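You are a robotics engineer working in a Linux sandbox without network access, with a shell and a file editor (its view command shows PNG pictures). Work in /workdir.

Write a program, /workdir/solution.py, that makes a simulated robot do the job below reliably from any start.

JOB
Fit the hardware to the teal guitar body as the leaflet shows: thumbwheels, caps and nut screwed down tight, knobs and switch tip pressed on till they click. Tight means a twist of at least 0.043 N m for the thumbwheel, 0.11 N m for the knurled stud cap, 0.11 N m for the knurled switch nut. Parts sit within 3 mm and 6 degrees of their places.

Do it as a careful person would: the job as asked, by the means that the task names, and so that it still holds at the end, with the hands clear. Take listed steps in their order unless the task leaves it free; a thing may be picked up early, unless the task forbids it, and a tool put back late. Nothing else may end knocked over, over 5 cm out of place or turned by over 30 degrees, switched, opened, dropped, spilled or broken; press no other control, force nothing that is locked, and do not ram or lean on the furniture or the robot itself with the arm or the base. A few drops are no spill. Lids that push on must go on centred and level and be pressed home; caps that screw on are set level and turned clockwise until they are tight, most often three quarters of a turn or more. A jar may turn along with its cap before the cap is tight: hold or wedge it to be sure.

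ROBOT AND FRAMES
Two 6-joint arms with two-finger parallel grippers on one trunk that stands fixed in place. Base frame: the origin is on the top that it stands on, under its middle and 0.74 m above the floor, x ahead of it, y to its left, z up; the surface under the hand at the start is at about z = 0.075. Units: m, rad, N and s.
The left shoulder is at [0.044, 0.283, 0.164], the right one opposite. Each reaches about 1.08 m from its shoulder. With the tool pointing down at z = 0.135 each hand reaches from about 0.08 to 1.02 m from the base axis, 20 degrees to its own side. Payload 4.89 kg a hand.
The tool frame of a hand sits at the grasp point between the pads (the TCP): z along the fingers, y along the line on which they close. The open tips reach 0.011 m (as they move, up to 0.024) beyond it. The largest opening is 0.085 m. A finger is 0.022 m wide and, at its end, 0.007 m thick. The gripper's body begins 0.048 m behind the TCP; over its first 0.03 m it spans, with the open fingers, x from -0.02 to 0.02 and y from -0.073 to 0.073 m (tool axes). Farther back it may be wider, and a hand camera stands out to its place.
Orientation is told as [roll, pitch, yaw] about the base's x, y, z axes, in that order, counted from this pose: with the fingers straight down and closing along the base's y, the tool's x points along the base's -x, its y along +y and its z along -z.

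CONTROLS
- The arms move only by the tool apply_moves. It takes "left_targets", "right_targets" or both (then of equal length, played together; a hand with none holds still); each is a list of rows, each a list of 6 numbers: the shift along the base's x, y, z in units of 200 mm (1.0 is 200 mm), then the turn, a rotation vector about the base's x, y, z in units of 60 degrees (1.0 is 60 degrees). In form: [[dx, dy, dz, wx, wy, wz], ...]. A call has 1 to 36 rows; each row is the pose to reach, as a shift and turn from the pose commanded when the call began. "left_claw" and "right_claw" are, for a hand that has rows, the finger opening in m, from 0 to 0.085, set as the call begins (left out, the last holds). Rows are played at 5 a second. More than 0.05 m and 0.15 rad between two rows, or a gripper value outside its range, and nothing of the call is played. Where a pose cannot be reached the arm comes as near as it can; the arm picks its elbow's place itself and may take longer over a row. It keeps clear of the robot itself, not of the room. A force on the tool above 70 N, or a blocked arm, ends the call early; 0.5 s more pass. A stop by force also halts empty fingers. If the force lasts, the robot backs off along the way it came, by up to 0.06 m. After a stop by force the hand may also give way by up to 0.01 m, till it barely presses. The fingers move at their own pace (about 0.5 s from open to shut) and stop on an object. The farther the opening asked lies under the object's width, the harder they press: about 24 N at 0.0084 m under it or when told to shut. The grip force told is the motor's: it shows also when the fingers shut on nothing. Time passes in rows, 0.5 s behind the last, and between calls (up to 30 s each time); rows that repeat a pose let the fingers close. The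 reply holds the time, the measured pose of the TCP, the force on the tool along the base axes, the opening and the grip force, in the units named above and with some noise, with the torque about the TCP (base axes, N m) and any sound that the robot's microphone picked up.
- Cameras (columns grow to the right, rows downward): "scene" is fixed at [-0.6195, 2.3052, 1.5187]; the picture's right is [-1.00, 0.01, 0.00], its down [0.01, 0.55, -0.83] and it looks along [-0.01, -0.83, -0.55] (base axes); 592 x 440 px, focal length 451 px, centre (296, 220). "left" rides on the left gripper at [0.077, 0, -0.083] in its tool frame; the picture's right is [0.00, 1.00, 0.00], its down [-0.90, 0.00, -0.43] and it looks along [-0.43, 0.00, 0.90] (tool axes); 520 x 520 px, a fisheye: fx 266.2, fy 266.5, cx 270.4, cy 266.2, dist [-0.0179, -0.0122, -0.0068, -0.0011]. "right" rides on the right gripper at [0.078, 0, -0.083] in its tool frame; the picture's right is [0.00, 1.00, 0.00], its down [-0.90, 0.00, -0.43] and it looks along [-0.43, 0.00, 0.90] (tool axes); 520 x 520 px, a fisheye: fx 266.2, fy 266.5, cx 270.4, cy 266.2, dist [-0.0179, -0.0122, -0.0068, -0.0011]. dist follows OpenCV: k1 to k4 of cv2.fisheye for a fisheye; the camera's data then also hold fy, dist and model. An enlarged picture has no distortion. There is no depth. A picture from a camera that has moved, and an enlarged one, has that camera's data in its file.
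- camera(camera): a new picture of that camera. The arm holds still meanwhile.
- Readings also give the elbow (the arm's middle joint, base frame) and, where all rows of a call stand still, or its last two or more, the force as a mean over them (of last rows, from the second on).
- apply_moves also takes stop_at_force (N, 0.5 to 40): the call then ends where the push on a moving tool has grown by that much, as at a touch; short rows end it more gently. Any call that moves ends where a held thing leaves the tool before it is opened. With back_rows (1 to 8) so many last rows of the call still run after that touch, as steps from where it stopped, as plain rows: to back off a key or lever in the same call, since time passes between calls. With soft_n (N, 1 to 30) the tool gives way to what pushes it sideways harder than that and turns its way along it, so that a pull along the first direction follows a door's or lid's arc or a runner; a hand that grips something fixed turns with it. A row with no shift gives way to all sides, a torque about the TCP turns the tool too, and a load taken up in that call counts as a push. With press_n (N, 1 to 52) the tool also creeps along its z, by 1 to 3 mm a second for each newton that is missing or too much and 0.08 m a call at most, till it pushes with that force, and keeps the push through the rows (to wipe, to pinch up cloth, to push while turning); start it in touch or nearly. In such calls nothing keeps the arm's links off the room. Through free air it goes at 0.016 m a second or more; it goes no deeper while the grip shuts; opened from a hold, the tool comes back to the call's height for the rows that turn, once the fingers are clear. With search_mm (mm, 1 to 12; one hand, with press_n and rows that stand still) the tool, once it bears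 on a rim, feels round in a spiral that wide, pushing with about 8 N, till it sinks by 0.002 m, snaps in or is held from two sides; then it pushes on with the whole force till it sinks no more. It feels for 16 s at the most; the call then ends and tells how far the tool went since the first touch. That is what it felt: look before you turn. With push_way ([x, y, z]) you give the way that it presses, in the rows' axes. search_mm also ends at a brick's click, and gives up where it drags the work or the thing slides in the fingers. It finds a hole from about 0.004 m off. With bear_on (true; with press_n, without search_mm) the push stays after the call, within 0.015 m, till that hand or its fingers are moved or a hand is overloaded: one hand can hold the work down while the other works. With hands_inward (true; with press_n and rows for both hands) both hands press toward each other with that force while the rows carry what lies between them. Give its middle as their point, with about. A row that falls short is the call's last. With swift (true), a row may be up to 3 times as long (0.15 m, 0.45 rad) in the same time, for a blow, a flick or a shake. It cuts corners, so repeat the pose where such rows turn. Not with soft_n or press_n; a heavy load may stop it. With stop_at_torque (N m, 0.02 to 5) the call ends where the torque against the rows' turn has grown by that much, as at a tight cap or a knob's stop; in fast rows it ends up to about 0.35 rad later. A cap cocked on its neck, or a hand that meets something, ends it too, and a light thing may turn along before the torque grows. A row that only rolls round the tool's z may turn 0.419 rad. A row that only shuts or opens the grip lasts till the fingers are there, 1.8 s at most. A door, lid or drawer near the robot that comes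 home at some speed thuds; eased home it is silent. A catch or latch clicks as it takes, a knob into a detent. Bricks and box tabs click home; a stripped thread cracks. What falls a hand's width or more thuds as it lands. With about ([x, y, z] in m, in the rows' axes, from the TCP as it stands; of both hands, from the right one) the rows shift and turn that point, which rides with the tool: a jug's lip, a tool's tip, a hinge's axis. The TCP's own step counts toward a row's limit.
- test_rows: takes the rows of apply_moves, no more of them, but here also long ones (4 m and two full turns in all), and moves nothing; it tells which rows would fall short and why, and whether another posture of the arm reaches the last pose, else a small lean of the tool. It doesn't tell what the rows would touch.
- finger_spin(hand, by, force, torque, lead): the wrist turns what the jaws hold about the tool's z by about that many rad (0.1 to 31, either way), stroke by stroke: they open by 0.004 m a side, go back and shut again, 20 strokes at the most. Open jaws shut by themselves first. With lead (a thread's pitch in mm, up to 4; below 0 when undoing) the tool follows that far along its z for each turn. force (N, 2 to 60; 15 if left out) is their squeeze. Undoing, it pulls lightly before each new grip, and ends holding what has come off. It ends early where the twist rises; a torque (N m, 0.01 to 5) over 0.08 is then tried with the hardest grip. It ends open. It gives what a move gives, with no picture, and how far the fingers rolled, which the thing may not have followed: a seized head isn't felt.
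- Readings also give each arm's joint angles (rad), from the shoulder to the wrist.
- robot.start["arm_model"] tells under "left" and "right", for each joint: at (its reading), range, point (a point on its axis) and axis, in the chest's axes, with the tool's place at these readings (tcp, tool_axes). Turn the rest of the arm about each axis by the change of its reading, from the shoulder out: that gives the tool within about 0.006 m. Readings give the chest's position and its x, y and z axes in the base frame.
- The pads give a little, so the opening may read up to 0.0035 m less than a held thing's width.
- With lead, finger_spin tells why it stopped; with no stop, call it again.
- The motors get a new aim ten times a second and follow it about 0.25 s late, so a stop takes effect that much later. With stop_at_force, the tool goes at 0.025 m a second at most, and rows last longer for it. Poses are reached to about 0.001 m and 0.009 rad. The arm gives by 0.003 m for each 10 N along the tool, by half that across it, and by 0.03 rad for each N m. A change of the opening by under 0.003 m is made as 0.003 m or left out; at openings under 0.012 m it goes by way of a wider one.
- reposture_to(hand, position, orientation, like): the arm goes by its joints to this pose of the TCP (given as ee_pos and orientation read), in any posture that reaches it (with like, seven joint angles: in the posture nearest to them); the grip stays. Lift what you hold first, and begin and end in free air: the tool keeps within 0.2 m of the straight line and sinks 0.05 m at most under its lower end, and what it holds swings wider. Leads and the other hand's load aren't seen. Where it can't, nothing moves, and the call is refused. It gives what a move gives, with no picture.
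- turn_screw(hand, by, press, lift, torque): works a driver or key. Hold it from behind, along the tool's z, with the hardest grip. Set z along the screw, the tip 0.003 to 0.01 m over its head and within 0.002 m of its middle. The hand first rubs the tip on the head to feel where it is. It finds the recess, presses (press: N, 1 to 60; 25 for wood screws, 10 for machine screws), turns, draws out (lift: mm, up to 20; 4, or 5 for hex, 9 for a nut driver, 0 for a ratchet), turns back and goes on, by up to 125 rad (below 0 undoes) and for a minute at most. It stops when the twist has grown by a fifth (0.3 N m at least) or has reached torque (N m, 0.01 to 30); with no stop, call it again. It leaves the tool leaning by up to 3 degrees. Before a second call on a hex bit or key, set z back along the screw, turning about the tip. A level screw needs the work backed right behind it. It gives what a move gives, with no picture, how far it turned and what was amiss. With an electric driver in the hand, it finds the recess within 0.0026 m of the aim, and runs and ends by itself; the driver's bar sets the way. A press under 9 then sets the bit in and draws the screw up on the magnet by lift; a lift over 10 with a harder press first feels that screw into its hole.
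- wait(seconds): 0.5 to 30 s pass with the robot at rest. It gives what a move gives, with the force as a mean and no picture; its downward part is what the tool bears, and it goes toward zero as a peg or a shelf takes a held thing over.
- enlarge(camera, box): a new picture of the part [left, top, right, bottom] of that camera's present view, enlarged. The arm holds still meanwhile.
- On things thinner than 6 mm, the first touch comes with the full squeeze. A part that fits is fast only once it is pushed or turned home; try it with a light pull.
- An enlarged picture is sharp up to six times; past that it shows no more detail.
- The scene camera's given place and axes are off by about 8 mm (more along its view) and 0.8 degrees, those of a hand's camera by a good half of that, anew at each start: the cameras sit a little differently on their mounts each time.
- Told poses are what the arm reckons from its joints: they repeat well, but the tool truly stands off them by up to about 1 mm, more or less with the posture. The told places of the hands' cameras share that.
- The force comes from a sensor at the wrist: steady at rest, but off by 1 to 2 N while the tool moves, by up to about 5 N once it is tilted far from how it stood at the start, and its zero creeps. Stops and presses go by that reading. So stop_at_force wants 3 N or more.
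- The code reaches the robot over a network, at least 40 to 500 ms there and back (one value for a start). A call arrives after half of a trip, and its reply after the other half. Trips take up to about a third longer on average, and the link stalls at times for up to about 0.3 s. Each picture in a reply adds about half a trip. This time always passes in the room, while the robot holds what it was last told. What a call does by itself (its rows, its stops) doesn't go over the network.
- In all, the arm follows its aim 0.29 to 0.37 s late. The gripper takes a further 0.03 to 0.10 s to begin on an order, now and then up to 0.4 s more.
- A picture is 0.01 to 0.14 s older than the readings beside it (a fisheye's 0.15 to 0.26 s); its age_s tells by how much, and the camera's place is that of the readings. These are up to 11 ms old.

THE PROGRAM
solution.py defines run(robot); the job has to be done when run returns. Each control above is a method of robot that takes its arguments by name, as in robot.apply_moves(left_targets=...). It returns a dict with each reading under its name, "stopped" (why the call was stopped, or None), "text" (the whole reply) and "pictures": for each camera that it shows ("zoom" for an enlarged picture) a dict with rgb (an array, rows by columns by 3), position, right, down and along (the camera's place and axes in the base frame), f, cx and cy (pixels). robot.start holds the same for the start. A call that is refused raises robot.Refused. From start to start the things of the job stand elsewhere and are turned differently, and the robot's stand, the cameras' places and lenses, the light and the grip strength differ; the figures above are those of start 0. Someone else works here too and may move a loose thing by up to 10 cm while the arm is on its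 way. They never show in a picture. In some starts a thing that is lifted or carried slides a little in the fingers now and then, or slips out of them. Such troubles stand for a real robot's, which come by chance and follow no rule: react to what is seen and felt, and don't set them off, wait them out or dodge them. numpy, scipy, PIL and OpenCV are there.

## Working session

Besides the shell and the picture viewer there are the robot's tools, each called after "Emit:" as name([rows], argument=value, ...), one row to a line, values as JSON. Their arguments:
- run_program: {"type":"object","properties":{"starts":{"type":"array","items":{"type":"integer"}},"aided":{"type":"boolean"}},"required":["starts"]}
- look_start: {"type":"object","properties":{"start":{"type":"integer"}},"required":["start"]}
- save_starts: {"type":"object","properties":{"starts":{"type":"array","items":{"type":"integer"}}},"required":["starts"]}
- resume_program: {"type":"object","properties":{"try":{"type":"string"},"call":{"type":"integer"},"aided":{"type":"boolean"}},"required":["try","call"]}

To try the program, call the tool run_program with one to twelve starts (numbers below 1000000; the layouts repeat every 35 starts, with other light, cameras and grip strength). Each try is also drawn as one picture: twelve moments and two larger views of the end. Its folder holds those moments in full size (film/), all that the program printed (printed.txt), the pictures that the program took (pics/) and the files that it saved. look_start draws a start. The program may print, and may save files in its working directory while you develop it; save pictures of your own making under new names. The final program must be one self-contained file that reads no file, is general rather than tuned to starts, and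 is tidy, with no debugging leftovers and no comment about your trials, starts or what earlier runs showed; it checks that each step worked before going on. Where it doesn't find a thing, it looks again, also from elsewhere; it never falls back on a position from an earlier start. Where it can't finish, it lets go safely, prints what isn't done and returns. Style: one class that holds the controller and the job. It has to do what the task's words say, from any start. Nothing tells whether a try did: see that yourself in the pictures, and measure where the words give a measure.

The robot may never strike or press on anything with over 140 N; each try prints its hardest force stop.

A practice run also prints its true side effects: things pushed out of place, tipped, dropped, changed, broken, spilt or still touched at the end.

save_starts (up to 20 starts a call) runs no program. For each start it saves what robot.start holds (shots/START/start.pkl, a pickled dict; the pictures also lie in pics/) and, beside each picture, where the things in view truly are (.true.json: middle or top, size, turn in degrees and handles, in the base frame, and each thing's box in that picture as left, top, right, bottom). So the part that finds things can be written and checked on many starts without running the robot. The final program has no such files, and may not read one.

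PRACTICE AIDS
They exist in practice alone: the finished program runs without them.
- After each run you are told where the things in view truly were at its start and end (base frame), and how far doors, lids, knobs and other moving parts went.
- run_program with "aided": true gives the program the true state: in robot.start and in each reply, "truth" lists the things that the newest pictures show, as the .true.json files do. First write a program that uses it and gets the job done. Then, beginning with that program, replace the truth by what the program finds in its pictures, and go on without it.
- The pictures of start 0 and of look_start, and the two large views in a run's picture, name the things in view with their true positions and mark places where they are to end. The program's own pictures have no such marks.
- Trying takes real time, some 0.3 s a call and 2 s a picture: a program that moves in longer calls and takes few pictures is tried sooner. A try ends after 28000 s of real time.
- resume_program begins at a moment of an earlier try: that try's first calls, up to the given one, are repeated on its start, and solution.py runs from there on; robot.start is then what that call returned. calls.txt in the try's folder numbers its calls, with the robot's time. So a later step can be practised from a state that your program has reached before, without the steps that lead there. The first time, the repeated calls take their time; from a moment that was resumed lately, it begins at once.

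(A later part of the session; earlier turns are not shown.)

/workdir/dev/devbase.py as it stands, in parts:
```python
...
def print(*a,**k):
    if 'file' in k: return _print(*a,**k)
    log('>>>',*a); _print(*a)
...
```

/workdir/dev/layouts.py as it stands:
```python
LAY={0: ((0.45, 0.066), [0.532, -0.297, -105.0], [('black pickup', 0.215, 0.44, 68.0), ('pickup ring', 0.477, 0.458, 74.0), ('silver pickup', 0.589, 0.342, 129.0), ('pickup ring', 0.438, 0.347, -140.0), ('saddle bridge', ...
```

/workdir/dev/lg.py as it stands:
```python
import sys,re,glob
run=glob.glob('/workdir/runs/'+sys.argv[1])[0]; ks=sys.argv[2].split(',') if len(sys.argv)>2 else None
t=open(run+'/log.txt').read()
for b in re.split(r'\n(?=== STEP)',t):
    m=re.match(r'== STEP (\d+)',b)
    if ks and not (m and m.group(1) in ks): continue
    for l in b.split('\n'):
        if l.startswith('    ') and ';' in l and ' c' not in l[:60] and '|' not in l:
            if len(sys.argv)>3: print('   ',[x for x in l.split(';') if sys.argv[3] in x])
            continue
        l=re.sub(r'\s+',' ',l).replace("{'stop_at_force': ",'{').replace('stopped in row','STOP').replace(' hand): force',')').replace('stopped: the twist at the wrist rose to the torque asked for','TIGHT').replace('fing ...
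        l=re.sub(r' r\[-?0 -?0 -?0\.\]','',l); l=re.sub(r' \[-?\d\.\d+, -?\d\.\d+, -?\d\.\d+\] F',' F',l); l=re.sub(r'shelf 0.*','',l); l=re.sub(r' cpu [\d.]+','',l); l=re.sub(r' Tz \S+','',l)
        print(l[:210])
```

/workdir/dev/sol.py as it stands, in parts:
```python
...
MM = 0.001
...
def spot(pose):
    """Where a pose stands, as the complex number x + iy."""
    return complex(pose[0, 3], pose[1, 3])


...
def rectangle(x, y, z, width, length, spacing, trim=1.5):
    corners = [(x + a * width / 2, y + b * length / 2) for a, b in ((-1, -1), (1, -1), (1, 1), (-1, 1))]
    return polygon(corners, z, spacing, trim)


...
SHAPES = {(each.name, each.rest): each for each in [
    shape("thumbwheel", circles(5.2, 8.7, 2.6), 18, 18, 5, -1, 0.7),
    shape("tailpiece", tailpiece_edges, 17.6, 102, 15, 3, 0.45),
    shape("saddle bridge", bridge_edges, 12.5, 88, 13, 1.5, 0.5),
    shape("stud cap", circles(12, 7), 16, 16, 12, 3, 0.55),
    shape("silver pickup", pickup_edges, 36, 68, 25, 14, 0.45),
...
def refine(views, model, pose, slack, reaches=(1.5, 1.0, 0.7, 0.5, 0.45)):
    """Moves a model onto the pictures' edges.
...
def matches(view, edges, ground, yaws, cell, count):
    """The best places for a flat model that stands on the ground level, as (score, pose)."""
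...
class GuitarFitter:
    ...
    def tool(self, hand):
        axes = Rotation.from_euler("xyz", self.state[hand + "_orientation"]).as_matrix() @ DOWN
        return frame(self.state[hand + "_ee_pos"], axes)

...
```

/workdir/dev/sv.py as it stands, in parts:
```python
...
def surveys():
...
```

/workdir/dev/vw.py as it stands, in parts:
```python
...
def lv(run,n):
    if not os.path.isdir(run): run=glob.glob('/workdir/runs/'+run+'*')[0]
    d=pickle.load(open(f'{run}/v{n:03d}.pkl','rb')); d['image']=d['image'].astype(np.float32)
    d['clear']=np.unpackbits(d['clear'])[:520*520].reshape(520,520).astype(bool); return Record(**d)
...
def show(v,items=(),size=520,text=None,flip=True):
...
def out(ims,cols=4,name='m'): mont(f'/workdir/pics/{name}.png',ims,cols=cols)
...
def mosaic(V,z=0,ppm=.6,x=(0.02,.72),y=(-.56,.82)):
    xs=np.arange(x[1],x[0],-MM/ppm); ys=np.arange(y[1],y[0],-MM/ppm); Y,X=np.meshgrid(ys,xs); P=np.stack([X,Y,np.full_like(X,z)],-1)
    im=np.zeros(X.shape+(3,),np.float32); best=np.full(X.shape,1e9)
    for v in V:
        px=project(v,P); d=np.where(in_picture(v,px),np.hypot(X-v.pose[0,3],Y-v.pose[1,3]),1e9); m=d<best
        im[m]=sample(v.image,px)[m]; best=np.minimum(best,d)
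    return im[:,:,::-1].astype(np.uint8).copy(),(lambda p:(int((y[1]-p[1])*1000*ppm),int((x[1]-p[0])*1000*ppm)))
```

Emit:
run_program(starts=[12,13,17,18])

```text
start 12: the program ran to its end; ended at 2399 s after 849 calls; force stops 0; side effects: none; picture: runs/026_start12/film.png
truly, at the start (base frame, m): black pickup middle [0.228, 0.274, 0.013], turned -5.0 degrees; pickup ring middle [0.444, 0.353, 0.004], turned 68.0 degrees; silver pickup middle [0.568, 0.333, 0.013], turned 83.0 degrees; pickup ring middle [0.269, 0.459, 0.004], turned 31.0 degrees; saddle bridge middle [0.488, 0.468, 0.007], turned 178.0 degrees; tailpiece middle [0.565, 0.486, 0.008], turned -104.0 degrees; round switch plate middle [0.516, -0.227, 0.018], turned -95.0 degrees; thumbwheel middle [0.576, -0.233, 0.02], turned -95.0 degrees; knurled stud cap middle [0.192, -0.052, 0.006], turned -93.0 degrees; thumbwheel middle [0.57, -0.292, 0.02], turned -95.0 degrees; knurled stud cap middle [0.403, -0.26, 0.006], turned 28.0 degrees; knurled switch nut middle [0.511, -0.287, 0.02], turned -95.0 degrees; switch tip middle [0.209, 0.106, 0.005], turned 139.0 degrees; gold control knob middle [0.146, -0.128, 0.008], turned -172.0 degrees; gold control knob middle [0.26, -0.204, 0.008], turned 43.0 degrees; black control knob middle [0.19, -0.258, 0.008], turned 74.0 degrees
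truly, at the end (base frame, m): black pickup middle [0.45, -0.03, 0.043], turned -89.0 degrees; pickup ring middle [0.448, 0.063, 0.046], turned 91.0 degrees; silver pickup middle [0.448, 0.063, 0.043], turned 91.0 degrees; pickup ring middle [0.451, -0.029, 0.046], turned 91.0 degrees; saddle bridge middle [0.447, 0.113, 0.058], turned 91.0 degrees; tailpiece middle [0.446, 0.163, 0.052], turned -89.0 degrees; round switch plate middle [0.532, -0.092, 0.043], turned 108.0 degrees; thumbwheel middle [0.484, 0.114, 0.049], turned -51.0 degrees; knurled stud cap middle [0.488, 0.164, 0.061], turned -116.0 degrees; thumbwheel middle [0.41, 0.113, 0.049], turned -48.0 degrees; knurled stud cap middle [0.406, 0.163, 0.061], turned 61.0 degrees; knurled switch nut middle [0.532, -0.091, 0.047], turned -82.0 degrees; switch tip middle [0.532, -0.091, 0.063], turned 160.0 degrees; gold control knob middle [0.329, 0.124, 0.053], turned -174.0 degrees; gold control knob middle [0.358, 0.076, 0.053], turned 70.0 degrees; black control knob middle [0.378, 0.219, 0.053], turned 70.0 degrees
All parts are fitted.

start 13: the program ran to its end; ended at 871 s after 546 calls; force stops 0; side effects: none; picture: runs/026_start13/film.png
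truly, at the start (base frame, m): black pickup middle [0.435, 0.294, 0.013], turned 32.0 degrees; pickup ring middle [0.129, 0.08, 0.004], turned -24.0 degrees; silver pickup middle [0.423, 0.419, 0.013], turned -45.0 degrees; pickup ring middle [0.306, 0.401, 0.004], turned 9.0 degrees; saddle bridge middle [0.293, 0.263, 0.007], turned -104.0 degrees; tailpiece middle [0.213, 0.367, 0.008], turned -161.0 degrees; round switch plate middle [0.346, -0.268, 0.018], turned -94.0 degrees; thumbwheel middle [0.406, -0.272, 0.02], turned -94.0 degrees; thumbwheel middle [0.402, -0.332, 0.02], turned -94.0 degrees; knurled stud cap middle [0.375, -0.39, 0.006], turned 53.0 degrees; knurled switch nut middle [0.342, -0.328, 0.02], turned -94.0 degrees; switch tip middle [0.463, -0.271, 0.005], turned 126.0 degrees; gold control knob middle [0.177, -0.338, 0.008], turned 92.0 degrees; gold control knob middle [0.228, -0.312, 0.008], turned 99.0 degrees; black control knob middle [0.141, -0.136, 0.008], turned -160.0 degrees; black control knob middle [0.171, -0.262, 0.008], turned 170.0 degrees
truly, at the end (base frame, m): black pickup middle [0.435, 0.294, 0.013], turned 32.0 degrees; pickup ring middle [0.129, 0.08, 0.004], turned -24.0 degrees; silver pickup middle [0.423, 0.419, 0.013], turned -45.0 degrees; pickup ring middle [0.306, 0.401, 0.004], turned 9.0 degrees; saddle bridge middle [0.293, 0.263, 0.007], turned -104.0 degrees; tailpiece middle [0.213, 0.367, 0.008], turned -161.0 degrees; round switch plate middle [0.346, -0.268, 0.018], turned -94.0 degrees; thumbwheel middle [0.406, -0.272, 0.02], turned -94.0 degrees; knurled stud cap middle [0.035, -0.255, 0.006], turned 113.0 degrees; thumbwheel middle [0.402, -0.332, 0.02], turned -94.0 degrees; knurled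 stud cap middle [0.375, -0.39, 0.006], turned 53.0 degrees; knurled switch nut middle [0.342, -0.328, 0.02], turned -94.0 degrees; switch tip middle [0.463, -0.271, 0.005], turned 126.0 degrees; gold control knob middle [0.177, -0.338, 0.008], turned 92.0 degrees; gold control knob middle [0.228, -0.312, 0.008], turned 99.0 degrees; black control knob middle [0.141, -0.136, 0.008], turned -160.0 degrees
Trying again: the thumbwheel is not where it was seen.
Trying again: the thumbwheel is not where it was seen.
Trying again: the thumbwheel is not where it was seen.
Trying again: the thumbwheel is not where it was seen.
Trying again: the thumbwheel is not where it was seen.
Trying again: the thumbwheel is not where it was seen.
Trying again: the thumbwheel is not where it was seen.
Trying again: the thumbwheel is not where it was seen.
Trying again: the thumbwheel is not where it was seen.
Trying again: the thumbwheel is not where it was seen.
Trying again: the thumbwheel is not where it was seen.
Trying again: the thumbwheel is not where it was seen.
Stopping: the thumbwheel could not be fitted.
Not done: thumbwheel, thumbwheel, tailpiece, saddle bridge, stud cap, stud cap, silver pickup, black pickup, pickup ring, pickup ring, switch plate, switch nut, switch tip, gold knob, gold knob, black knob, black knob.

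start 17: the program ran to its end; ended at 2433 s after 932 calls; force stops 0; side effects: none; picture: runs/026_start17/film.png
truly, at the start (base frame, m): black pickup middle [0.554, 0.391, 0.013], turned 158.0 degrees; pickup ring middle [0.217, 0.173, 0.004], turned 62.0 degrees; silver pickup middle [0.536, 0.479, 0.013], turned 55.0 degrees; pickup ring middle [0.422, 0.412, 0.004], turned -2.0 degrees; saddle bridge middle [0.271, 0.32, 0.007], turned 101.0 degrees; tailpiece middle [0.208, 0.472, 0.008], turned 161.0 degrees; round switch plate middle [0.504, -0.247, 0.018], turned -71.0 degrees; thumbwheel middle [0.56, -0.227, 0.02], turned -71.0 degrees; knurled stud cap middle [0.276, -0.271, 0.006], turned 88.0 degrees; thumbwheel middle [0.58, -0.284, 0.02], turned -71.0 degrees; knurled stud cap middle [0.151, -0.082, 0.006], turned 14.0 degrees; knurled switch nut middle [0.523, -0.304, 0.02], turned -71.0 degrees; switch tip middle [0.254, 0.086, 0.005], turned -79.0 degrees; gold control knob middle [0.2, -0.337, 0.008], turned -155.0 degrees; gold control knob middle [0.384, -0.23, 0.008], turned 103.0 degrees; black control knob middle [0.381, -0.277, 0.008], turned -11.0 degrees
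truly, at the end (base frame, m): black pickup middle [0.45, -0.03, 0.043], turned 90.0 degrees; pickup ring middle [0.449, 0.064, 0.046], turned 91.0 degrees; silver pickup middle [0.449, 0.064, 0.043], turned 91.0 degrees; pickup ring middle [0.45, -0.031, 0.046], turned -90.0 degrees; saddle bridge middle [0.447, 0.113, 0.058], turned 91.0 degrees; tailpiece middle [0.446, 0.163, 0.052], turned 91.0 degrees; round switch plate middle [0.532, -0.092, 0.043], turned -50.0 degrees; thumbwheel middle [0.411, 0.113, 0.049], turned -21.0 degrees; knurled stud cap middle [0.406, 0.163, 0.061], turned 124.0 degrees; thumbwheel middle [0.485, 0.114, 0.049], turned -25.0 degrees; knurled stud cap middle [0.488, 0.164, 0.061], turned -10.0 degrees; knurled switch nut middle [0.532, -0.092, 0.047], turned -57.0 degrees; switch tip middle [0.532, -0.092, 0.063], turned -79.0 degrees; gold control knob middle [0.329, 0.124, 0.053], turned -121.0 degrees; gold control knob middle [0.358, 0.076, 0.053], turned 114.0 degrees; black control knob middle [0.378, 0.219, 0.053], turned 41.0 degrees
Trying again: the pickup ring slipped out of the fingers.
Trying again: the fingers did not get round the switch tip.
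All parts are fitted.

start 18: the program ran to its end; ended at 3095 s after 1066 calls; force stops 0; side effects: none; picture: runs/026_start18/film.png
truly, at the start (base frame, m): black pickup middle [0.592, 0.408, 0.013], turned 17.0 degrees; pickup ring middle [0.332, 0.433, 0.004], turned 101.0 degrees; silver pickup middle [0.24, 0.209, 0.013], turned 22.0 degrees; pickup ring middle [0.467, 0.474, 0.004], turned 3.0 degrees; saddle bridge middle [0.465, 0.347, 0.007], turned -42.0 degrees; tailpiece middle [0.217, 0.306, 0.008], turned -125.0 degrees; round switch plate middle [0.537, -0.248, 0.018], turned -90.0 degrees; thumbwheel middle [0.597, -0.248, 0.02], turned -90.0 degrees; thumbwheel middle [0.597, -0.308, 0.02], turned -90.0 degrees; knurled stud cap middle [0.441, -0.191, 0.006], turned -101.0 degrees; knurled switch nut middle [0.537, -0.308, 0.02], turned -90.0 degrees; switch tip middle [0.427, -0.224, 0.005], turned -6.0 degrees; gold control knob middle [0.376, -0.263, 0.008], turned -160.0 degrees; gold control knob middle [0.398, -0.359, 0.008], turned 37.0 degrees; guitar body leaflet middle [0.735, 0.067, 0.208], turned -91.0 degrees; peg board middle [0.567, -0.278, 0.011], turned -90.0 degrees
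truly, at the end (base frame, m): black pickup middle [0.446, -0.03, 0.043], turned -90.0 degrees; pickup ring middle [0.446, 0.064, 0.046], turned 89.0 degrees; silver pickup middle [0.446, 0.063, 0.043], turned -91.0 degrees; pickup ring middle [0.446, -0.03, 0.046], turned -90.0 degrees; saddle bridge middle [0.446, 0.114, 0.058], turned -90.0 degrees; tailpiece middle [0.445, 0.163, 0.052], turned -90.0 degrees; round switch plate middle [0.528, -0.092, 0.043], turned 164.0 degrees; thumbwheel middle [0.409, 0.113, 0.049], turned -38.0 degrees; knurled stud cap middle [0.405, 0.163, 0.061], turned -43.0 degrees; thumbwheel middle [0.483, 0.113, 0.049], turned -47.0 degrees; knurled stud cap middle [0.487, 0.163, 0.061], turned -127.0 degrees; knurled switch nut middle [0.528, -0.093, 0.047], turned -76.0 degrees; switch tip middle [0.528, -0.093, 0.063], turned 177.0 degrees; gold control knob middle [0.356, 0.077, 0.053], turned -116.0 degrees; gold control knob middle [0.328, 0.125, 0.053], turned 179.0 degrees; black control knob middle [0.35, 0.173, 0.053], turned -39.0 degrees
Trying again: the saddle bridge is not where it was seen.
Trying again: the silver pickup does not go onto its site.
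Trying again: the silver pickup does not go onto its site.
Trying again: the silver pickup slipped out of the fingers.
Trying again: the left arm did not get where it was sent.
Trying again: the black pickup slipped out of the fingers.
All parts are fitted.
```

```bash
cd /workdir; head -12 runs/026_start13/log.txt | cut -c1-900; python3 dev/lg.py 026_start13 0 thumb | head -40
```

```text
cal left 0.95
cal right 0.98
body True [349.6  15.5  42.2] r[ -0.1   0.  -90. ] q0.95
stock v16 shelf 0.5256221399527812 kit [ 0.17 -0.43] board None
    saddle bridge [292 262   0] 0.93; pickup ring [128  78   0] 0.88; pickup ring [305 400   0] 0.86; black pickup [435 293   0] 0.76; tailpiece [213 366   0] 0.75; silver pickup [423 418   0] 0.72; gold knob [ 226 -311    0] 0.94; gold knob [ 176 -336    0] 0.91; black knob [ 139 -136    0] 0.84; black knob [ 169 -262    0] 0.73; stud cap [ 373 -389    0] 0.97; stud cap [ 344 -265    0] 0.96; switch tip/lying [ 462 -270    0] 0.88
  peer left (0.12,) v23
  peer right (0.12,) v28
body True [349.4  15.5  42.1] r[  0.   -0.2 -90.1] q0.90
stock v28 shelf 0.5256221399527812 kit [ 0.17 -0.43] board None
    saddle bridge [292 262   0] 0.93; tailpiece [213 366   0] 0.84; pickup ring [305 400   0] 0.88; black pickup [434 293   0] 0.77; pickup ring [127  79   0] 0.86; silver pickup [422 418   0] 0.70; gold knob [ 226 -311    0] 0.93; gold knob [ 176 -336    0] 0.88; black knob [ 141 -136    0] 0.88; switch plate [ 342 -268    0] 0.87; black knob [ 169 -262    0] 0.76; stud cap [ 373 -390    0] 0.95; stud cap [ 339 -330    0] 0.91; switch tip/lying [ 463 -271    0] 0.84; thumbwheel [ 405 -273    0] 0.87; thumbwheel [ 401 -336    0] 0.84
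  peer left (-0.1,) v35
  peer right (-0.1,) v40
== STEP 0 thumbwheel call 171 t218
 go right [401.7 -325.4 24.7] y0.00 t0.00 gap 30 room 19.7 tests 1 
 sight v41 thumbwheel upright False [401.7 -325.4 0.] d [0 0.] q ['0.53']
stock v43 
    [' thumbwheel [ 404 -269    0] 0.89', ' thumbwheel [ 401 -332    0] 0.75']
>>> Trying again: the thumbwheel is not where it was seen.
 go right [404.9 -269.3 24.7] y0.63 t0.00 gap 30 room 15.7 tests 1 
 sight v44 thumbwheel upright False [404.9 -269.3 0.] d [0 0.] q ['0.49']
stock v46 
    [' thumbwheel [ 404 -271    0] 0.75', ' thumbwheel [ 401 -334    0] 0.72']
>>> Trying again: the thumbwheel is not where it was seen.
 go right [404.5 -271.9 24.7] y0.31 t0.00 gap 30 room 11.8 tests 1 
 sight v47 thumbwheel upright False [404.5 -271.9 0.] d [0 0.] q ['0.37']
stock v49 
    [' thumbwheel [ 401 -334    0] 0.74']
>>> Trying again: the thumbwheel is not where it was seen.
 go right [401.1 -334.1 24.7] y-0.94 t0.00 gap 30 room 27.7 tests 1 
 sight v50 thumbwheel upright False [401.1 -334.1 0.] d [0 0.] q ['0.33']
stock v52 
    []
>>> Trying again: the thumbwheel is not where it was seen.
 peer left (0.009144485665703521,) v59
 peer right (0.009144485665703521,) v64
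body True [349.6 15.5 41.6] r[-0.2 0 -90.1] q0.88
stock v64 
    []
 peer left (0.10144241764086222,) v71
 peer right (0.10144241764086222,) v76
body True [349.1 15.3 42.] r[-0.1 0 -90.2] q0.87
stock v76 
    [' thumbwheel [ 405 -272    0] 0.88', ' thumbwheel [ 400 -335    0] 0.84']
 go right [405. -272.2 24.7] y0.31 t0.00 gap 30 room 11.5 tests 1 
 sight v77 thumbwheel upright False [405. -272.2 0.] d [0 0.] q ['0.44']
stock v79 
    [' thumbwheel [ 401 -334    0] 0.85', ' thumbwheel [ 405 -272    0] 0.76']
>>> Trying again: the thumbwheel is not where it was seen.
 go right [401.3 -334.3 24.7] y0.31 t0.00 gap 30 room 28.5 tests 1 
 sight v80 thumbwheel upright False [401.3 -334.3 0.] d [0 0.] q ['0.46']
stock v82 
    [' thumbwheel [ 405 -268    0] 0.77', ' thumbwheel [ 400 -331    0] 0.76']
```

```bash
cd /workdir && python3 dev/lg.py 026_start18 6,7 pickup\ [ | cut -c1-200 | head -100; python3 dev/lg.py 026_start17 8,9,12 ring | grep -B7 -A5 "LOST\|did not get" | head -60
```

```text
== STEP 6 silver pickup call 409 t1469
 peer left (0.002882833882398156,) v74
 peer right (0.002882833882398156,) v79
body True [448.8 65.2 41.8] r[0 -0.1 -89.6] q0.82
stock v79 
    [' black pickup [591 408   0] 0.72', ' silver pickup [236 218   0] 0.56']
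 go left [236.7 218.5 36.8] y-1.22 t0.00 gap 48 room 29.2 tests 2 
 sight v80 silver pickup upright True [236.5 218.3 0.] r[0 0 21.7] d [-0.2 -0.2] q ['0.89']
 {5} goal [236.5 218.3 36.8] c474 t1603 [236.4 218.4 37.3] F [0.1, -0.9, -0.7] gap 48.1 g0 | 
 shut goal [236.5 218.3 36.8] c475 t1605 [236.4 218.4 37.4] F [0.0, -0.4, -0.7] gap 35.9 g43 | 
 held v81 [-0.3 -0.1 37.3] d [0 -0.4 0.1] q0.90
 {14} goal [236.5 218.3 52.8] c477 t1608 [236.1 218.4 53.2] F [0.7, -0.6, -2.6] gap 35.9 g43 | 
 go left [448.3 65.2 67.4] y0.00 t-0.01 gap 43 room 5.3 tests 1 
 held v82 [0.1 -0.1 36.9] d [0 0.4 0.5] r[0 0 -0.1] q0.91
 site v83 [448.5 65. 42.] r[0 0 -89.6] d [-0.3 -0.2] coarse [-0.3 -0.2] q0.93
 {4} goal [447.9 65. 64.9] c485 t1624 [447.9 65.5 78.8] F [0.0, -0.8, -0.2] gap 35.9 g42 | STOP 8 (left)
 {'press_n': 7, 'search_mm': 3, 'push_way': [0, 0, -1]} goal [447.9 65. 78.8] c486 t1641 [450.7 66.6 78.9] F [0.3, 1.6, 3.7] gap 35.9 g42 | the left tool went since the first touch: [0.0029, 0.001, 0.
>>> Trying again: the silver pickup does not go onto its site.
 go left [447.9 65. 66.9] y0.00 t-0.01 gap 43 room 4.9 tests 1 
 held v84 [0.1 -0.1 36.9] d [0 0.4 -0.] r[-0.1 0 -0.1] q0.88
 site v85 [448.7 65.1 42.] r[0 0 -89.6] d [0.2 0.1] coarse [0.2 0.1] q0.96
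 {4} goal [448.2 65.1 64.9] c494 t1654 [447.6 64.1 79.3] F [0.6, -0.8, -0.4] gap 35.9 g42 | STOP 5 (left)
 {'press_n': 7, 'search_mm': 3, 'push_way': [0, 0, -1]} goal [448.2 65.1 79.3] c495 t1672 [449.9 65.2 79.1] F [-2.3, 0.3, 4.3] gap 35.9 g42 | the left tool went since the first touch: [0.0026, 0.001, 
>>> Trying again: the silver pickup does not go onto its site.
 put_down
 go left [204.6 195.5 36.9] y-0.67 t-0.01 gap 43 room 27.6 tests 1 
 {3.5} goal [204.6 195.5 34.9] c501 t1686 [205.2 195.5 40.6] F [0.7, -0.8, -0.2] gap 35.9 g42 | STOP 13 (left)
 go left [205. 195.1 36.8] y-0.66 t0.00 gap 48 room 30.0 tests 1 
 sight v86 silver pickup upright True [204.9 195.5 0.] r[0 0 50.4] d [-0.1 0.3] q ['0.78']
 {5} goal [204.9 195.5 36.8] c510 t1702 [205.7 195.3 36.7] F [0.8, -0.9, -0.6] gap 48.1 g0 | 
 shut goal [204.9 195.5 36.8] c511 t1704 [205.7 195.2 36.8] F [0.7, -1.3, -0.2] gap 35.9 g43 | 
 held v87 [0.9 -0.1 36.8] d [0.3 0.2 0.] r[0 0 -1.1] q0.78
 {14} goal [204.9 195.5 52.8] c513 t1707 [205.4 195.3 52.6] F [0.6, -0.7, -2.7] gap 35.9 g43 | 
 go left [449.8 65.2 66.8] y-0.00 t0.00 gap 43 room 4.8 tests 1 
 held v88 [1.9 -0.1 37.7] d [0 1. -1.] r[3.4 0 -0.3] q0.90
 put_down
 LOST c521 t1723 [481.6 344.9 87.6] F [1.0, -0.7, -0.8] gap 0.0 g22 | STOP 4 (left hand): the held thing left the tool; the commanded pose is now the measured one
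stock v90 
    [' silver pickup [493 349   0] 0.74', ' black pickup [592 408   0] 0.72']
>>> Trying again: the silver pickup slipped out of the fingers.
 go left [493.7 349.2 36.8] y0.31 t0.00 gap 48 room 30.0 tests 1 
 sight v91 silver pickup upright True [493.3 348.9 0.] r[0 0 108.3] d [-0.3 -0.3] q ['1.00']
 {5} goal [493.3 348.9 36.8] c538 t1757 [493.6 348.1 37.2] F [0.5, -0.8, -0.8] gap 48.1 g0 | 
 shut goal [493.3 348.9 36.8] c539 t1759 [493.5 348.1 37.3] F [0.5, -0.7, -0.7] gap 35.9 g42 | 
 held v92 [0.4 0 37.3] d [-0.9 0.4 0.] r[0 0 -0.9] q1.00
 {14} goal [493.3 348.9 52.8] c541 t1762 [493.8 347.7 53.7] F [0.6, -0.8, -2.8] gap 35.9 g42 | 
 go left [448.4 65.1 67.3] y-3.14 t-0.00 gap 43 room 5.3 tests 1 
 held v93 [0.7 0 37.] d [0 0.3 0.2] r[0.2 0 -0.] q1.00
 site v94 [449. 65.4 42.] r[0 0 -89.6] d [0.2 0.3] coarse [0.2 0.3] q0.90
 {4} goal [448.7 65.4 65.1] c550 t1782 [449.2 64.7 78.8] F [0.6, -0.6, 0.2] gap 35.9 g42 | STOP 8 (left)
 {'press_n': 7, 'search_mm': 3, 'push_way': [0, 0, -1]} goal [448.7 65.4 78.8] c551 t1787 [447.9 65.3 67.4] F [1.0, -0.9, 0.0] gap 35.9 g43 | the left tool went since the first touch: [-0.0013, 0.0007
 held v95 [0.6 -0.1 37.1] d [-0.1 0.2 -0.1] r[0 0 -0.1] q1.00
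 go left [449. 65.4 77.8] y-3.13 t0.00 gap 43 room 13.4 tests 1 
 shut goal [449. 65.4 95.3] c558 t1798 [448.6 65.8 95.] F [0.8, -0.8, -0.8] gap 0.0 g35 | 
 {4} goal [449. 65.4 74.7] c559 t1804 [448.9 65.4 78.7] F [1.4, -0.7, -0.1] gap 0.0 g33 | STOP 25 (left)
 gauge silver pickup 4N foot -12.6
== STEP 7 black pickup call 560 t1806
 go left [590.8 407.7 32.1] y0.28 t-0.15 gap 80 room 5.7 tests 1 
 sight v96 black pickup upright True [591.7 407.7 0.] r[0 0 17.5] d [-1. -0.5] q ['1.00']
 {5} goal [589.9 407.1 32.1] c568 t1824 [590.1 407.2 32.] F [0.8, -0.5, -1.0] gap 80.7 g0 | 
 shut goal [589.9 407.1 32.1] c569 t1826 [590 407.2 32.2] F [0.6, -0.7, -0.6] gap 68.1 g43 | 
 held v97 [2.4 0 32.] d [0.5 0 0.2] q1.00
 LOST c571 t1829 [589.9 407.4 50.3] F [-0.4, -0.9, 3.9] gap 14.1 g2 | STOP 6 (left hand): the held thing left the tool; the commanded pose is now the measured one
 goal [589.9 407.1 70.3] c572 t1831 [589.5 407.6 68.2] F [1.0, -0.5, -1.3] gap 0.0 g26 | STOP 3 (left hand): the held thing left the tool; the commanded pose is now the measured one
 {14} goal [589.9 407.1 48.1] c572 t1831 [589.5 407.6 68.2] F [1.0, -0.5, -1.3] gap 0.0 g26 | STOP 3 (left hand): the held thing left the tool; the commanded pose is now the measured one
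>>> Trying again: the left arm did not get where it was sent.
 peer left (0.008447652485016627,) v104
 peer right (0.008447652485016627,) v109
body True [448.5 65.5 41.8] r[0 -0.1 -89.6] q0.74
stock v109 
    [' black pickup [596 396   0] 0.76']
 go left [594.3 395.8 33.1] y0.28 t-0.30 gap 80 room 5.0 tests 2 
 sight v110 black pickup upright True [597.2 397.3 0.] r[0 0 16.5] d [0.5 0.8] q ['1.00']
 {5} goal [594.8 396.6 33.1] c634 t1959 [594.3 397.1 30.7] F [0.7, -0.5, -0.8] gap 80.3 g0 | 
 shut goal [594.8 396.6 33.1] c635 t1961 [594.3 397.2 31.2] F [0.2, -0.7, -0.9] gap 68.1 g42 | 
 held v111 [6.1 -0.1 30.5] d [0.3 0.7 0.2] r[0 0 -0.1] q1.00
 {14} goal [594.8 396.6 49.1] c637 t1964 [594.5 397. 46.9] F [0.6, -0.6, -2.8] gap 68.1 g43 | 
 LOST c640 t1969 [549.7 292.4 102.] F [0.2, 0.1, -0.5] gap 0.0 g34 | STOP 5 (left hand): the held thing left the tool; the commanded pose is now the measured one
stock v113 
    ['    black pickup [537 370   0] 0.78']
>>> Trying again: the black pickup slipped out of the fingers.
 go left [537.7 370.2 36.8] y0.59 t0.00 gap 48 room 30.0 tests 1 
 sight v114 black pickup upright True [537.8 370 0.] r[0 0 122.9] d [0.1 -0.2] q ['1.00']
 {5} goal [537.8 370 36.8] c657 t2002 [538. 369.8 37.1] F [0.6, -0.4, -0.7] gap 47.7 g0 | 
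 shut goal [537.8 370 36.8] c658 t2004 [538. 369.8 37.3] F [0.5, -0.2, -0.6] gap 35.9 g43 | 
 held v115 [0 -0.1 37.2] d [-0.3 -0.1 0.1] q1.00
 {14} goal [537.8 370 52.8] c660 t2007 [538.1 369.6 53.3] F [0.5, -0.4, -2.8] gap 35.9 g42 | 
 go left [449.1 -28.4 67.2] y0.01 t-0.00 gap 43 room 5.2 tests 1 
 held v116 [0.2 -0.1 41.7] d [0 0.2 -4.5] r[-0.2 0 0.1] q1.00
 site v117 [449.1 -28.8 42.] r[0 0 -89.5] d [-0.1 -0.3] coarse [-0.1 -0.3] q0.77
 {4} goal [449. -28.7 69.7] c668 t2024 [449. -28.3 72.1] F [1.0, -0.6, -0.1] gap 35.9 g42 | STOP 19 (left)
 held v118 [0.2 -0.1 41.7] d [0 0.1 -0.1] r[-0.2 0 0.1] q1.00
 go left [449.1 -28.8 77.8] y0.01 t0.00 gap 43 room 15.9 tests 1 
 shut goal [449.1 -28.8 95.3] c675 t2036 [449.2 -28.8 95.3] F [0.5, -0.3, -0.9] gap 0.0 g31 | 
 {4} goal [449.1 -28.8 74.7] c676 t2042 [449.2 -28.7 78.8] F [0.6, -0.7, -0.1] gap 0.0 g34 | STOP 25 (left)
 gauge black pickup 4N foot -12.5
== STEP 6 silver pickup call 1039 t3028
 go right [447.6 63.8 77.8] y0.01 t0.00 gap 43 room 7.9 tests 1 
 shut goal [447.6 63.8 95.3] c1043 t3034 [447.9 64.3 95.2] F [-1.3, -0.8, 0.7] gap 0.0 g24 | 
 {4} goal [447.6 63.8 74.7] c1044 t3040 [447.8 63.8 78.6] F [-1.1, -0.7, 1.5] gap 0.0 g24 | STOP 25 (right)
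== STEP 8 pickup ring call 474 t1414
 go left [216.6 172.4 22.] y-0.52 t0.00 gap 58 room 30.0 tests 1 
 sight v77 pickup ring upright True [216.5 172.9 0.] r[0 0 61.6] d [0 0.5] q ['1.00']
 {5} goal [216.5 172.9 22.] c481 t1424 [216.9 173.4 21.4] F [0.5, 0.0, 0.7] gap 57.6 g0 | 
 shut goal [216.5 172.9 22.] c482 t1426 [216.7 173.3 21.7] F [0.1, 0.2, 0.1] gap 46.1 g44 | 
 held v78 [0.3 0 21.6] d [0.4 0.4 0.1] q0.91
 {14} goal [216.5 172.9 38.] c484 t1428 [216.8 173.2 37.6] F [0.2, 0.5, -0.3] gap 46.1 g43 | 
 LOST c487 t1432 [305.4 131.8 103.3] F [-0.2, 0.5, -0.1] gap 0.0 g33 | STOP 4 (left hand): the held thing left the tool; the commanded pose is now the measured one
body True [447.2 63.7 41.7] r[0 0.1 -89.7] q0.67
stock v80 
    ['    pickup ring [237 163   0] 0.88', ' pickup ring [420 411   0] 0.81']
>>> Trying again: the pickup ring slipped out of the fingers.
 go left [237.3 163.9 22.] y-0.45 t0.00 gap 58 room 30.0 tests 1 
--
 sight v108 switch tip lying True [226.2 194.4 0.] r[0 0 160.4] d [-3.8 0.2] q ['0.71', '1.00', '0.69']
 go left [220 177. 22.3] y-1.91 t1.05 gap 22 room 13.7 tests 1 
 sight v109 switch tip lying True [225.8 194.4 0.] r[0 0 160.3] d [-0.4 0.] q ['0.79', '1.00', '0.75']
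 {5} goal [219.6 177. 22.3] c682 t1949 [219.3 175.2 22.5] F [-1.6, 1.6, -0.1] gap 22.1 g0 | 
 shut goal [219.6 177. 22.3] c683 t1951 [219.3 175.2 22.6] F [-1.6, 1.6, -0.1] gap 0.0 g35 | 
stock v111 
    []
>>> Trying again: the fingers did not get round the switch tip.
 go left [223.3 198.2 22.3] y-1.92 t1.05 gap 22 room 13.2 tests 1 
 sight v112 switch tip lying True [230.8 216.9 0.] r[0 0 -17.7] d [1.3 1.3] q ['0.76', '1.00', '0.63']
 go left [230.8 216.9 24.9] y1.26 t0.00 gap 22 room 20.5 tests 3 ["left hand would fall short: row 27, 28, 29, 30, 31, 32 (row 27: the arm would meet the robot's body; short by 0.003 m and 0.07 rad; another pos
 sight v113 switch tip lying True [231. 216.9 0.] r[0 0 -17.6] d [0.2 -0.1] q ['0.81', '1.00', '0.70']
 {5} goal [231. 216.9 24.9] c708 t1994 [231.7 215.1 25.2] F [0.1, -1.1, 0.2] gap 22.1 g0 | 
```

```bash
cd /workdir/dev; python3 ../dev/lg.py 026_start18 3 "bridge" | head -30; python3 - <<'E'
from t1 import *
V=[lv('026_start13',n) for n in range(7,17)]
for v in V:
    m=matches(v, rectangle(0, 0, 5, 120, 120, 4), 0, np.radians(np.arange(0, 90, 3)), 1.5 * MM, 1)[0]
    print(v.n,'%.2f'%m[0],m[1][:2,3].round(3))
im,px=mosaic(V,z=0.005,ppm=1.6,x=(0.15,.6),y=(-.5,-0.1))
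ims=[cv2.resize(im,(520,520))]
for n in (81,82,84): 
    v=lv('026_start18',n); s=SHAPES['silver pickup','upright']; ims.append(show(v,[(v.tool@v.held,s.edges),(v.tool@v.held,rectangle(0,0,25,36,68,3),(0,255,0))]))
for n in (83,85):
    v=lv('026_start18',n); ims.append(show(v,[(v.body,cavity_edges)]))
out(ims,cols=3)
E
```

```text
== STEP 3 saddle bridge call 239 t866
 go left [464.8 346.8 25.7] y0.80 t0.00 gap 24 room 30.0 tests 1 
 sight v42 saddle bridge upright False [464.8 346.8 0.] r[0 0 136.] d [0 0.] q ['0.06']
stock v44 
    ['    saddle bridge [402 395   0] 0.84']
>>> Trying again: the saddle bridge is not where it was seen.
 go left [402.1 395. 25.7] y1.29 t0.00 gap 24 room 10.2 tests 1 
 sight v45 saddle bridge upright True [402.8 395.4 0.] r[0 0 162.8] d [0.6 0.5] q ['1.00']
 {5} goal [402.8 395.4 25.7] c259 t908 [402.9 395.4 25.7] F [0.2, -0.6, -0.6] gap 24.8 g0 | 
 shut goal [402.8 395.4 25.7] c260 t910 [402.8 395.4 25.7] F [-0.1, -0.6, -0.2] gap 13.3 g42 | 
 held v46 [-0.2 0.1 25.6] d [0 -0.2 0.1] r[0 0 -0.2] q0.85
 {14} goal [402.8 395.4 41.7] c262 t914 [402.4 395.2 41.6] F [0.4, -0.7, -1.7] gap 12.9 g43 | 
 go left [449. 115.7 76.8] y0.00 t-0.00 gap 20 room 12.7 tests 1 
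 held v47 [-0.3 -0.1 25.6] d [-0.2 -0.2 0.] r[-0.4 0 0.1] q0.88
 site v48 [449.1 115.7 42.] r[0 0 -89.9] d [-0.1 0.] coarse [-0.1 0.] q0.88
 {4} goal [448.9 115.7 74.8] c270 t930 [448.6 116. 76.8] F [0.2, -0.5, 0.1] gap 12.9 g42 | STOP 18 (left)
 held v49 [-0.3 0 25.6] d [-0.1 -0.1 0.] r[-0.5 0 0.2] q0.97
 go left [449.1 115.7 88.4] y0.00 t0.00 gap 20 room 23.8 tests 1 
 shut goal [449.1 115.7 103.5] c277 t942 [449.3 115.9 103.8] F [0.4, -0.9, -0.5] gap 0.0 g35 | 
 {4} goal [449.1 115.7 83.9] c278 t948 [449.2 115.2 87.6] F [0.4, -3.7, 0.6] gap 0.0 g35 | STOP 24 (left)
 gauge saddle bridge 4N foot 8.3
== STEP 3 saddle bridge call 1033 t3012
 go right [446.9 113.8 88.4] y0.01 t0.00 gap 20 room 19.2 tests 1 
 shut goal [446.9 113.8 103.5] c1037 t3020 [446.8 114.2 103.8] F [-1.2, -1.0, 0.8] gap 0.0 g35 | 
 {4} goal [446.9 113.8 83.9] c1038 t3026 [447.6 114. 87.3] F [-1.6, -0.9, 1.7] gap 0.0 g33 | STOP 25 (right)
 gauge saddle bridge 4N foot 8.0c
7 0.39 [0.61 0.68]
8 0.34 [0.18 0.79]
9 0.47 [0.23 0.33]
10 0.44 [0.62 0.46]
11 0.43 [0.46 0.02]
12 0.39 [0.23 0.11]
13 0.67 [ 0.37 -0.3 ]
14 0.67 [ 0.37 -0.3 ]
15 0.43 [ 0.36 -0.05]
16 0.40 [ 0.63 -0.09]
```

View /workdir/pics/m.png

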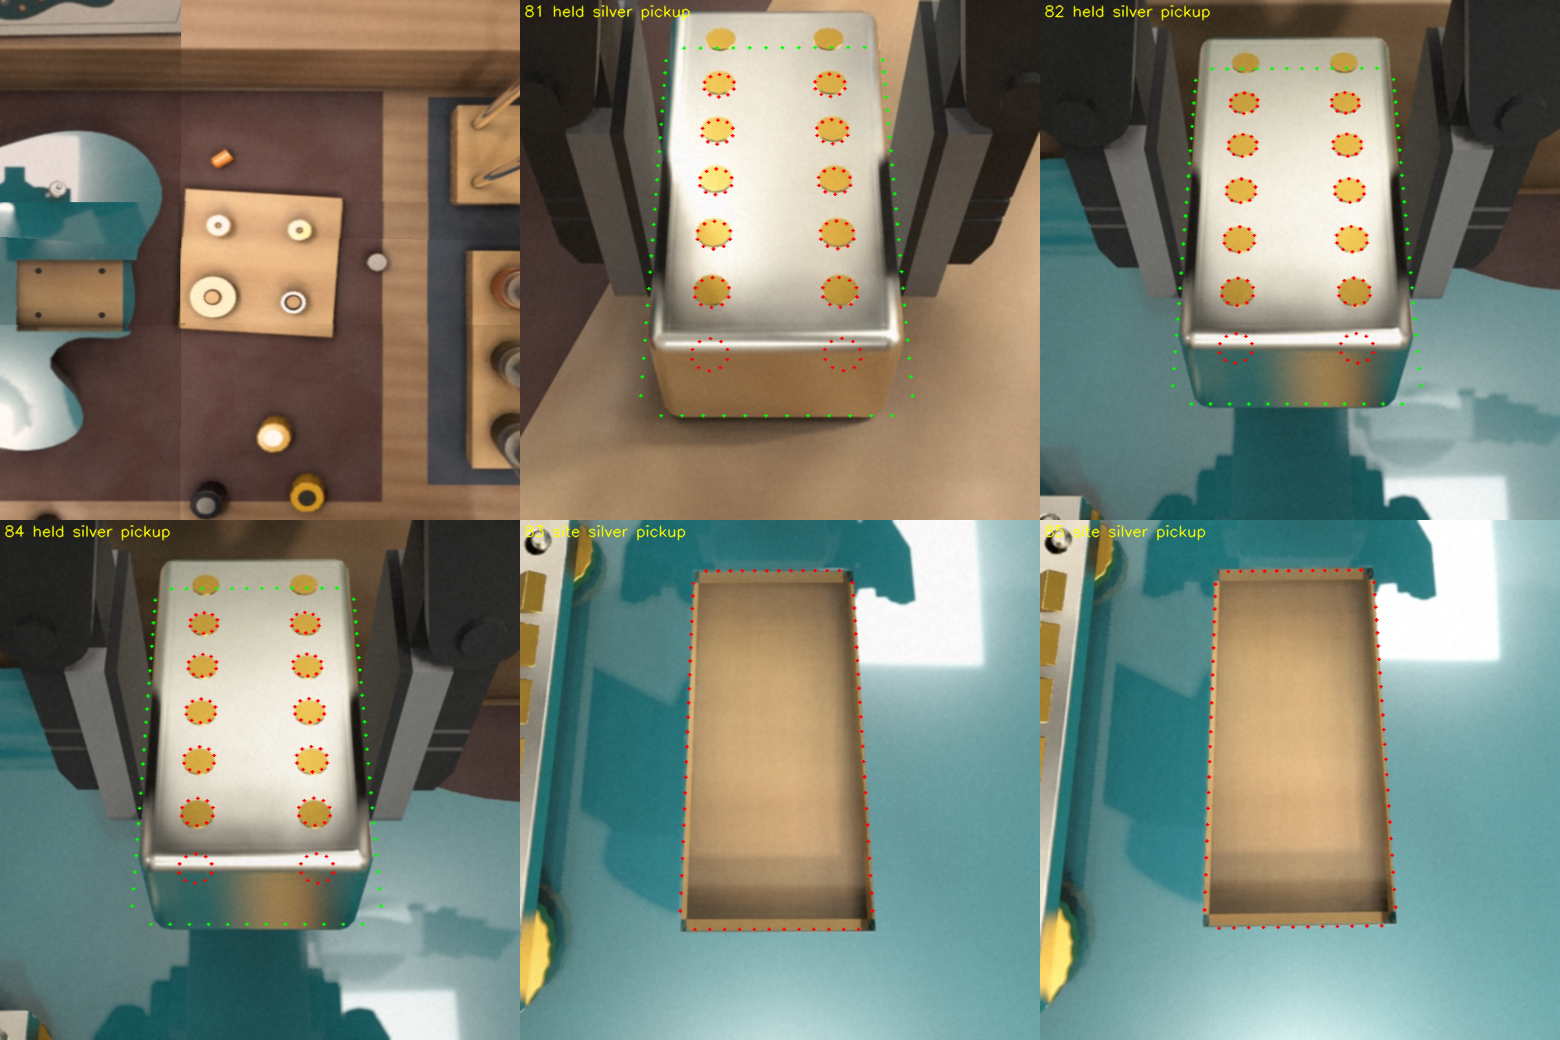

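```bash
cd /workdir/dev; python3 - <<'E'
from sv import *
import time
B=rectangle(0,0,5,120,120,4)
def fit(V):
    found=sorted([m for v in V for m in matches(v,B,0,np.radians(np.arange(0,90,3)),1.5*MM,1)],key=lambda m:-m[0])
    r=[]
    for s,p in found[:6]:
        P,q=refine(V,lambda e:B,p,(2,2,.1,1e-3,1e-3,.03),(3,2,1.5,1.2))
        r.append((s,q,spot(P)))
    return r
seen=set()
for name,s,V in surveys():
    if (s,name[:3]) in seen or name[:3] in('014','017','019','020','022','023','025'): continue
    b=complex(*LAY[s][1][:2]) if LAY[s][1] else None
    r=fit(V[:10])
    print(name,' '.join('%s%.2f/%.2f'%('*' if b and abs(w-b)<.01 else '',a,q) for a,q,w in r))
E
```

```text
012_start1 *0.91/0.69 0.57/0.54 *0.55/0.69 0.43/0.20 0.40/0.39 0.38/0.52
012_start11 *0.97/0.86 0.62/0.65 0.58/0.37 0.55/0.58 0.44/0.38 0.39/0.26
012_start14 *0.93/0.68 *0.69/0.67 0.58/0.57 0.50/0.46 0.46/0.60 0.43/0.46
012_start16 *0.94/0.93 0.53/0.42 0.50/0.57 0.48/0.32 0.47/0.37 *0.47/0.93
012_start2 *0.94/0.63 0.62/0.58 *0.61/0.64 0.43/0.60 0.43/0.45 0.41/0.19
012_start3 *0.89/0.80 0.58/0.53 0.52/0.39 0.48/0.60 0.48/0.48 *0.42/0.80
012_start4 *0.92/0.89 0.60/0.64 *0.52/0.88 0.44/0.31 0.42/0.20 0.42/0.58
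012_start5 *0.93/0.71 0.46/0.59 0.46/0.39 0.43/0.40 *0.41/0.71 0.39/0.68
012_start6 *0.90/0.85 0.50/0.38 0.45/0.40 0.42/0.30 0.39/0.73 0.39/0.31
012_start7 *0.97/0.81 *0.64/0.80 0.58/0.55 0.51/0.40 0.44/0.63 0.43/0.42
012_start8 *0.92/0.81 0.49/0.59 0.47/0.33 0.47/0.49 0.40/0.40 0.39/0.30
012_start9 *0.95/0.72 0.60/0.59 0.47/0.47 0.46/0.59 *0.45/0.72 0.42/0.33
018_start1 *0.92/0.69 0.56/0.54 *0.54/0.69 0.42/0.20 0.40/0.39 0.38/0.39
018_start14 *0.93/0.72 *0.69/0.73 0.58/0.57 0.47/0.46 0.46/0.21 0.46/0.58
018_start4 *0.93/0.85 0.59/0.57 *0.51/0.86 0.46/0.21 0.43/0.32 0.42/0.44
018_start7 *0.97/0.78 *0.64/0.77 0.57/0.56 0.51/0.42 0.47/0.28 0.43/0.59
021_start15 *0.69/0.68 *0.61/0.67 0.57/0.60 0.48/0.36 0.44/0.40 0.44/0.43
021_start16 *0.94/0.65 0.54/0.29 0.50/0.42 0.50/0.34 0.49/0.55 0.49/0.45
021_start5 *0.93/0.66 0.47/0.58 0.46/0.33 0.42/0.41 *0.41/0.65 0.38/0.62
021_start7 *0.97/0.78 *0.64/0.78 0.57/0.53 0.52/0.43 0.47/0.28 0.43/0.60
024_start10 *0.89/0.86 0.47/0.59 0.42/0.35 0.39/0.72 0.39/0.28 0.38/0.34
024_start11 *0.95/0.85 0.63/0.65 0.59/0.35 0.56/0.55 0.43/0.45 0.39/0.27
024_start6 *0.91/0.84 0.49/0.38 0.44/0.45 0.42/0.30 0.40/0.70 0.39/0.40
024_start9 *0.95/0.62 0.60/0.60 0.48/0.47 0.47/0.60 *0.45/0.63 0.40/0.36
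026_start12 *0.96/0.85 *0.65/0.85 0.58/0.42 0.51/0.47 0.49/0.58 0.40/0.34
026_start13 *0.67/0.76 *0.67/0.75 0.47/0.48 0.44/0.43 0.43/0.29 0.43/0.35
026_start17 *0.95/0.74 *0.63/0.73 0.62/0.57 0.45/0.40 0.44/0.63 0.44/0.45
026_start18 *0.96/0.86 *0.60/0.86 0.56/0.38 0.55/0.51 0.46/0.61 0.40/0.22
```

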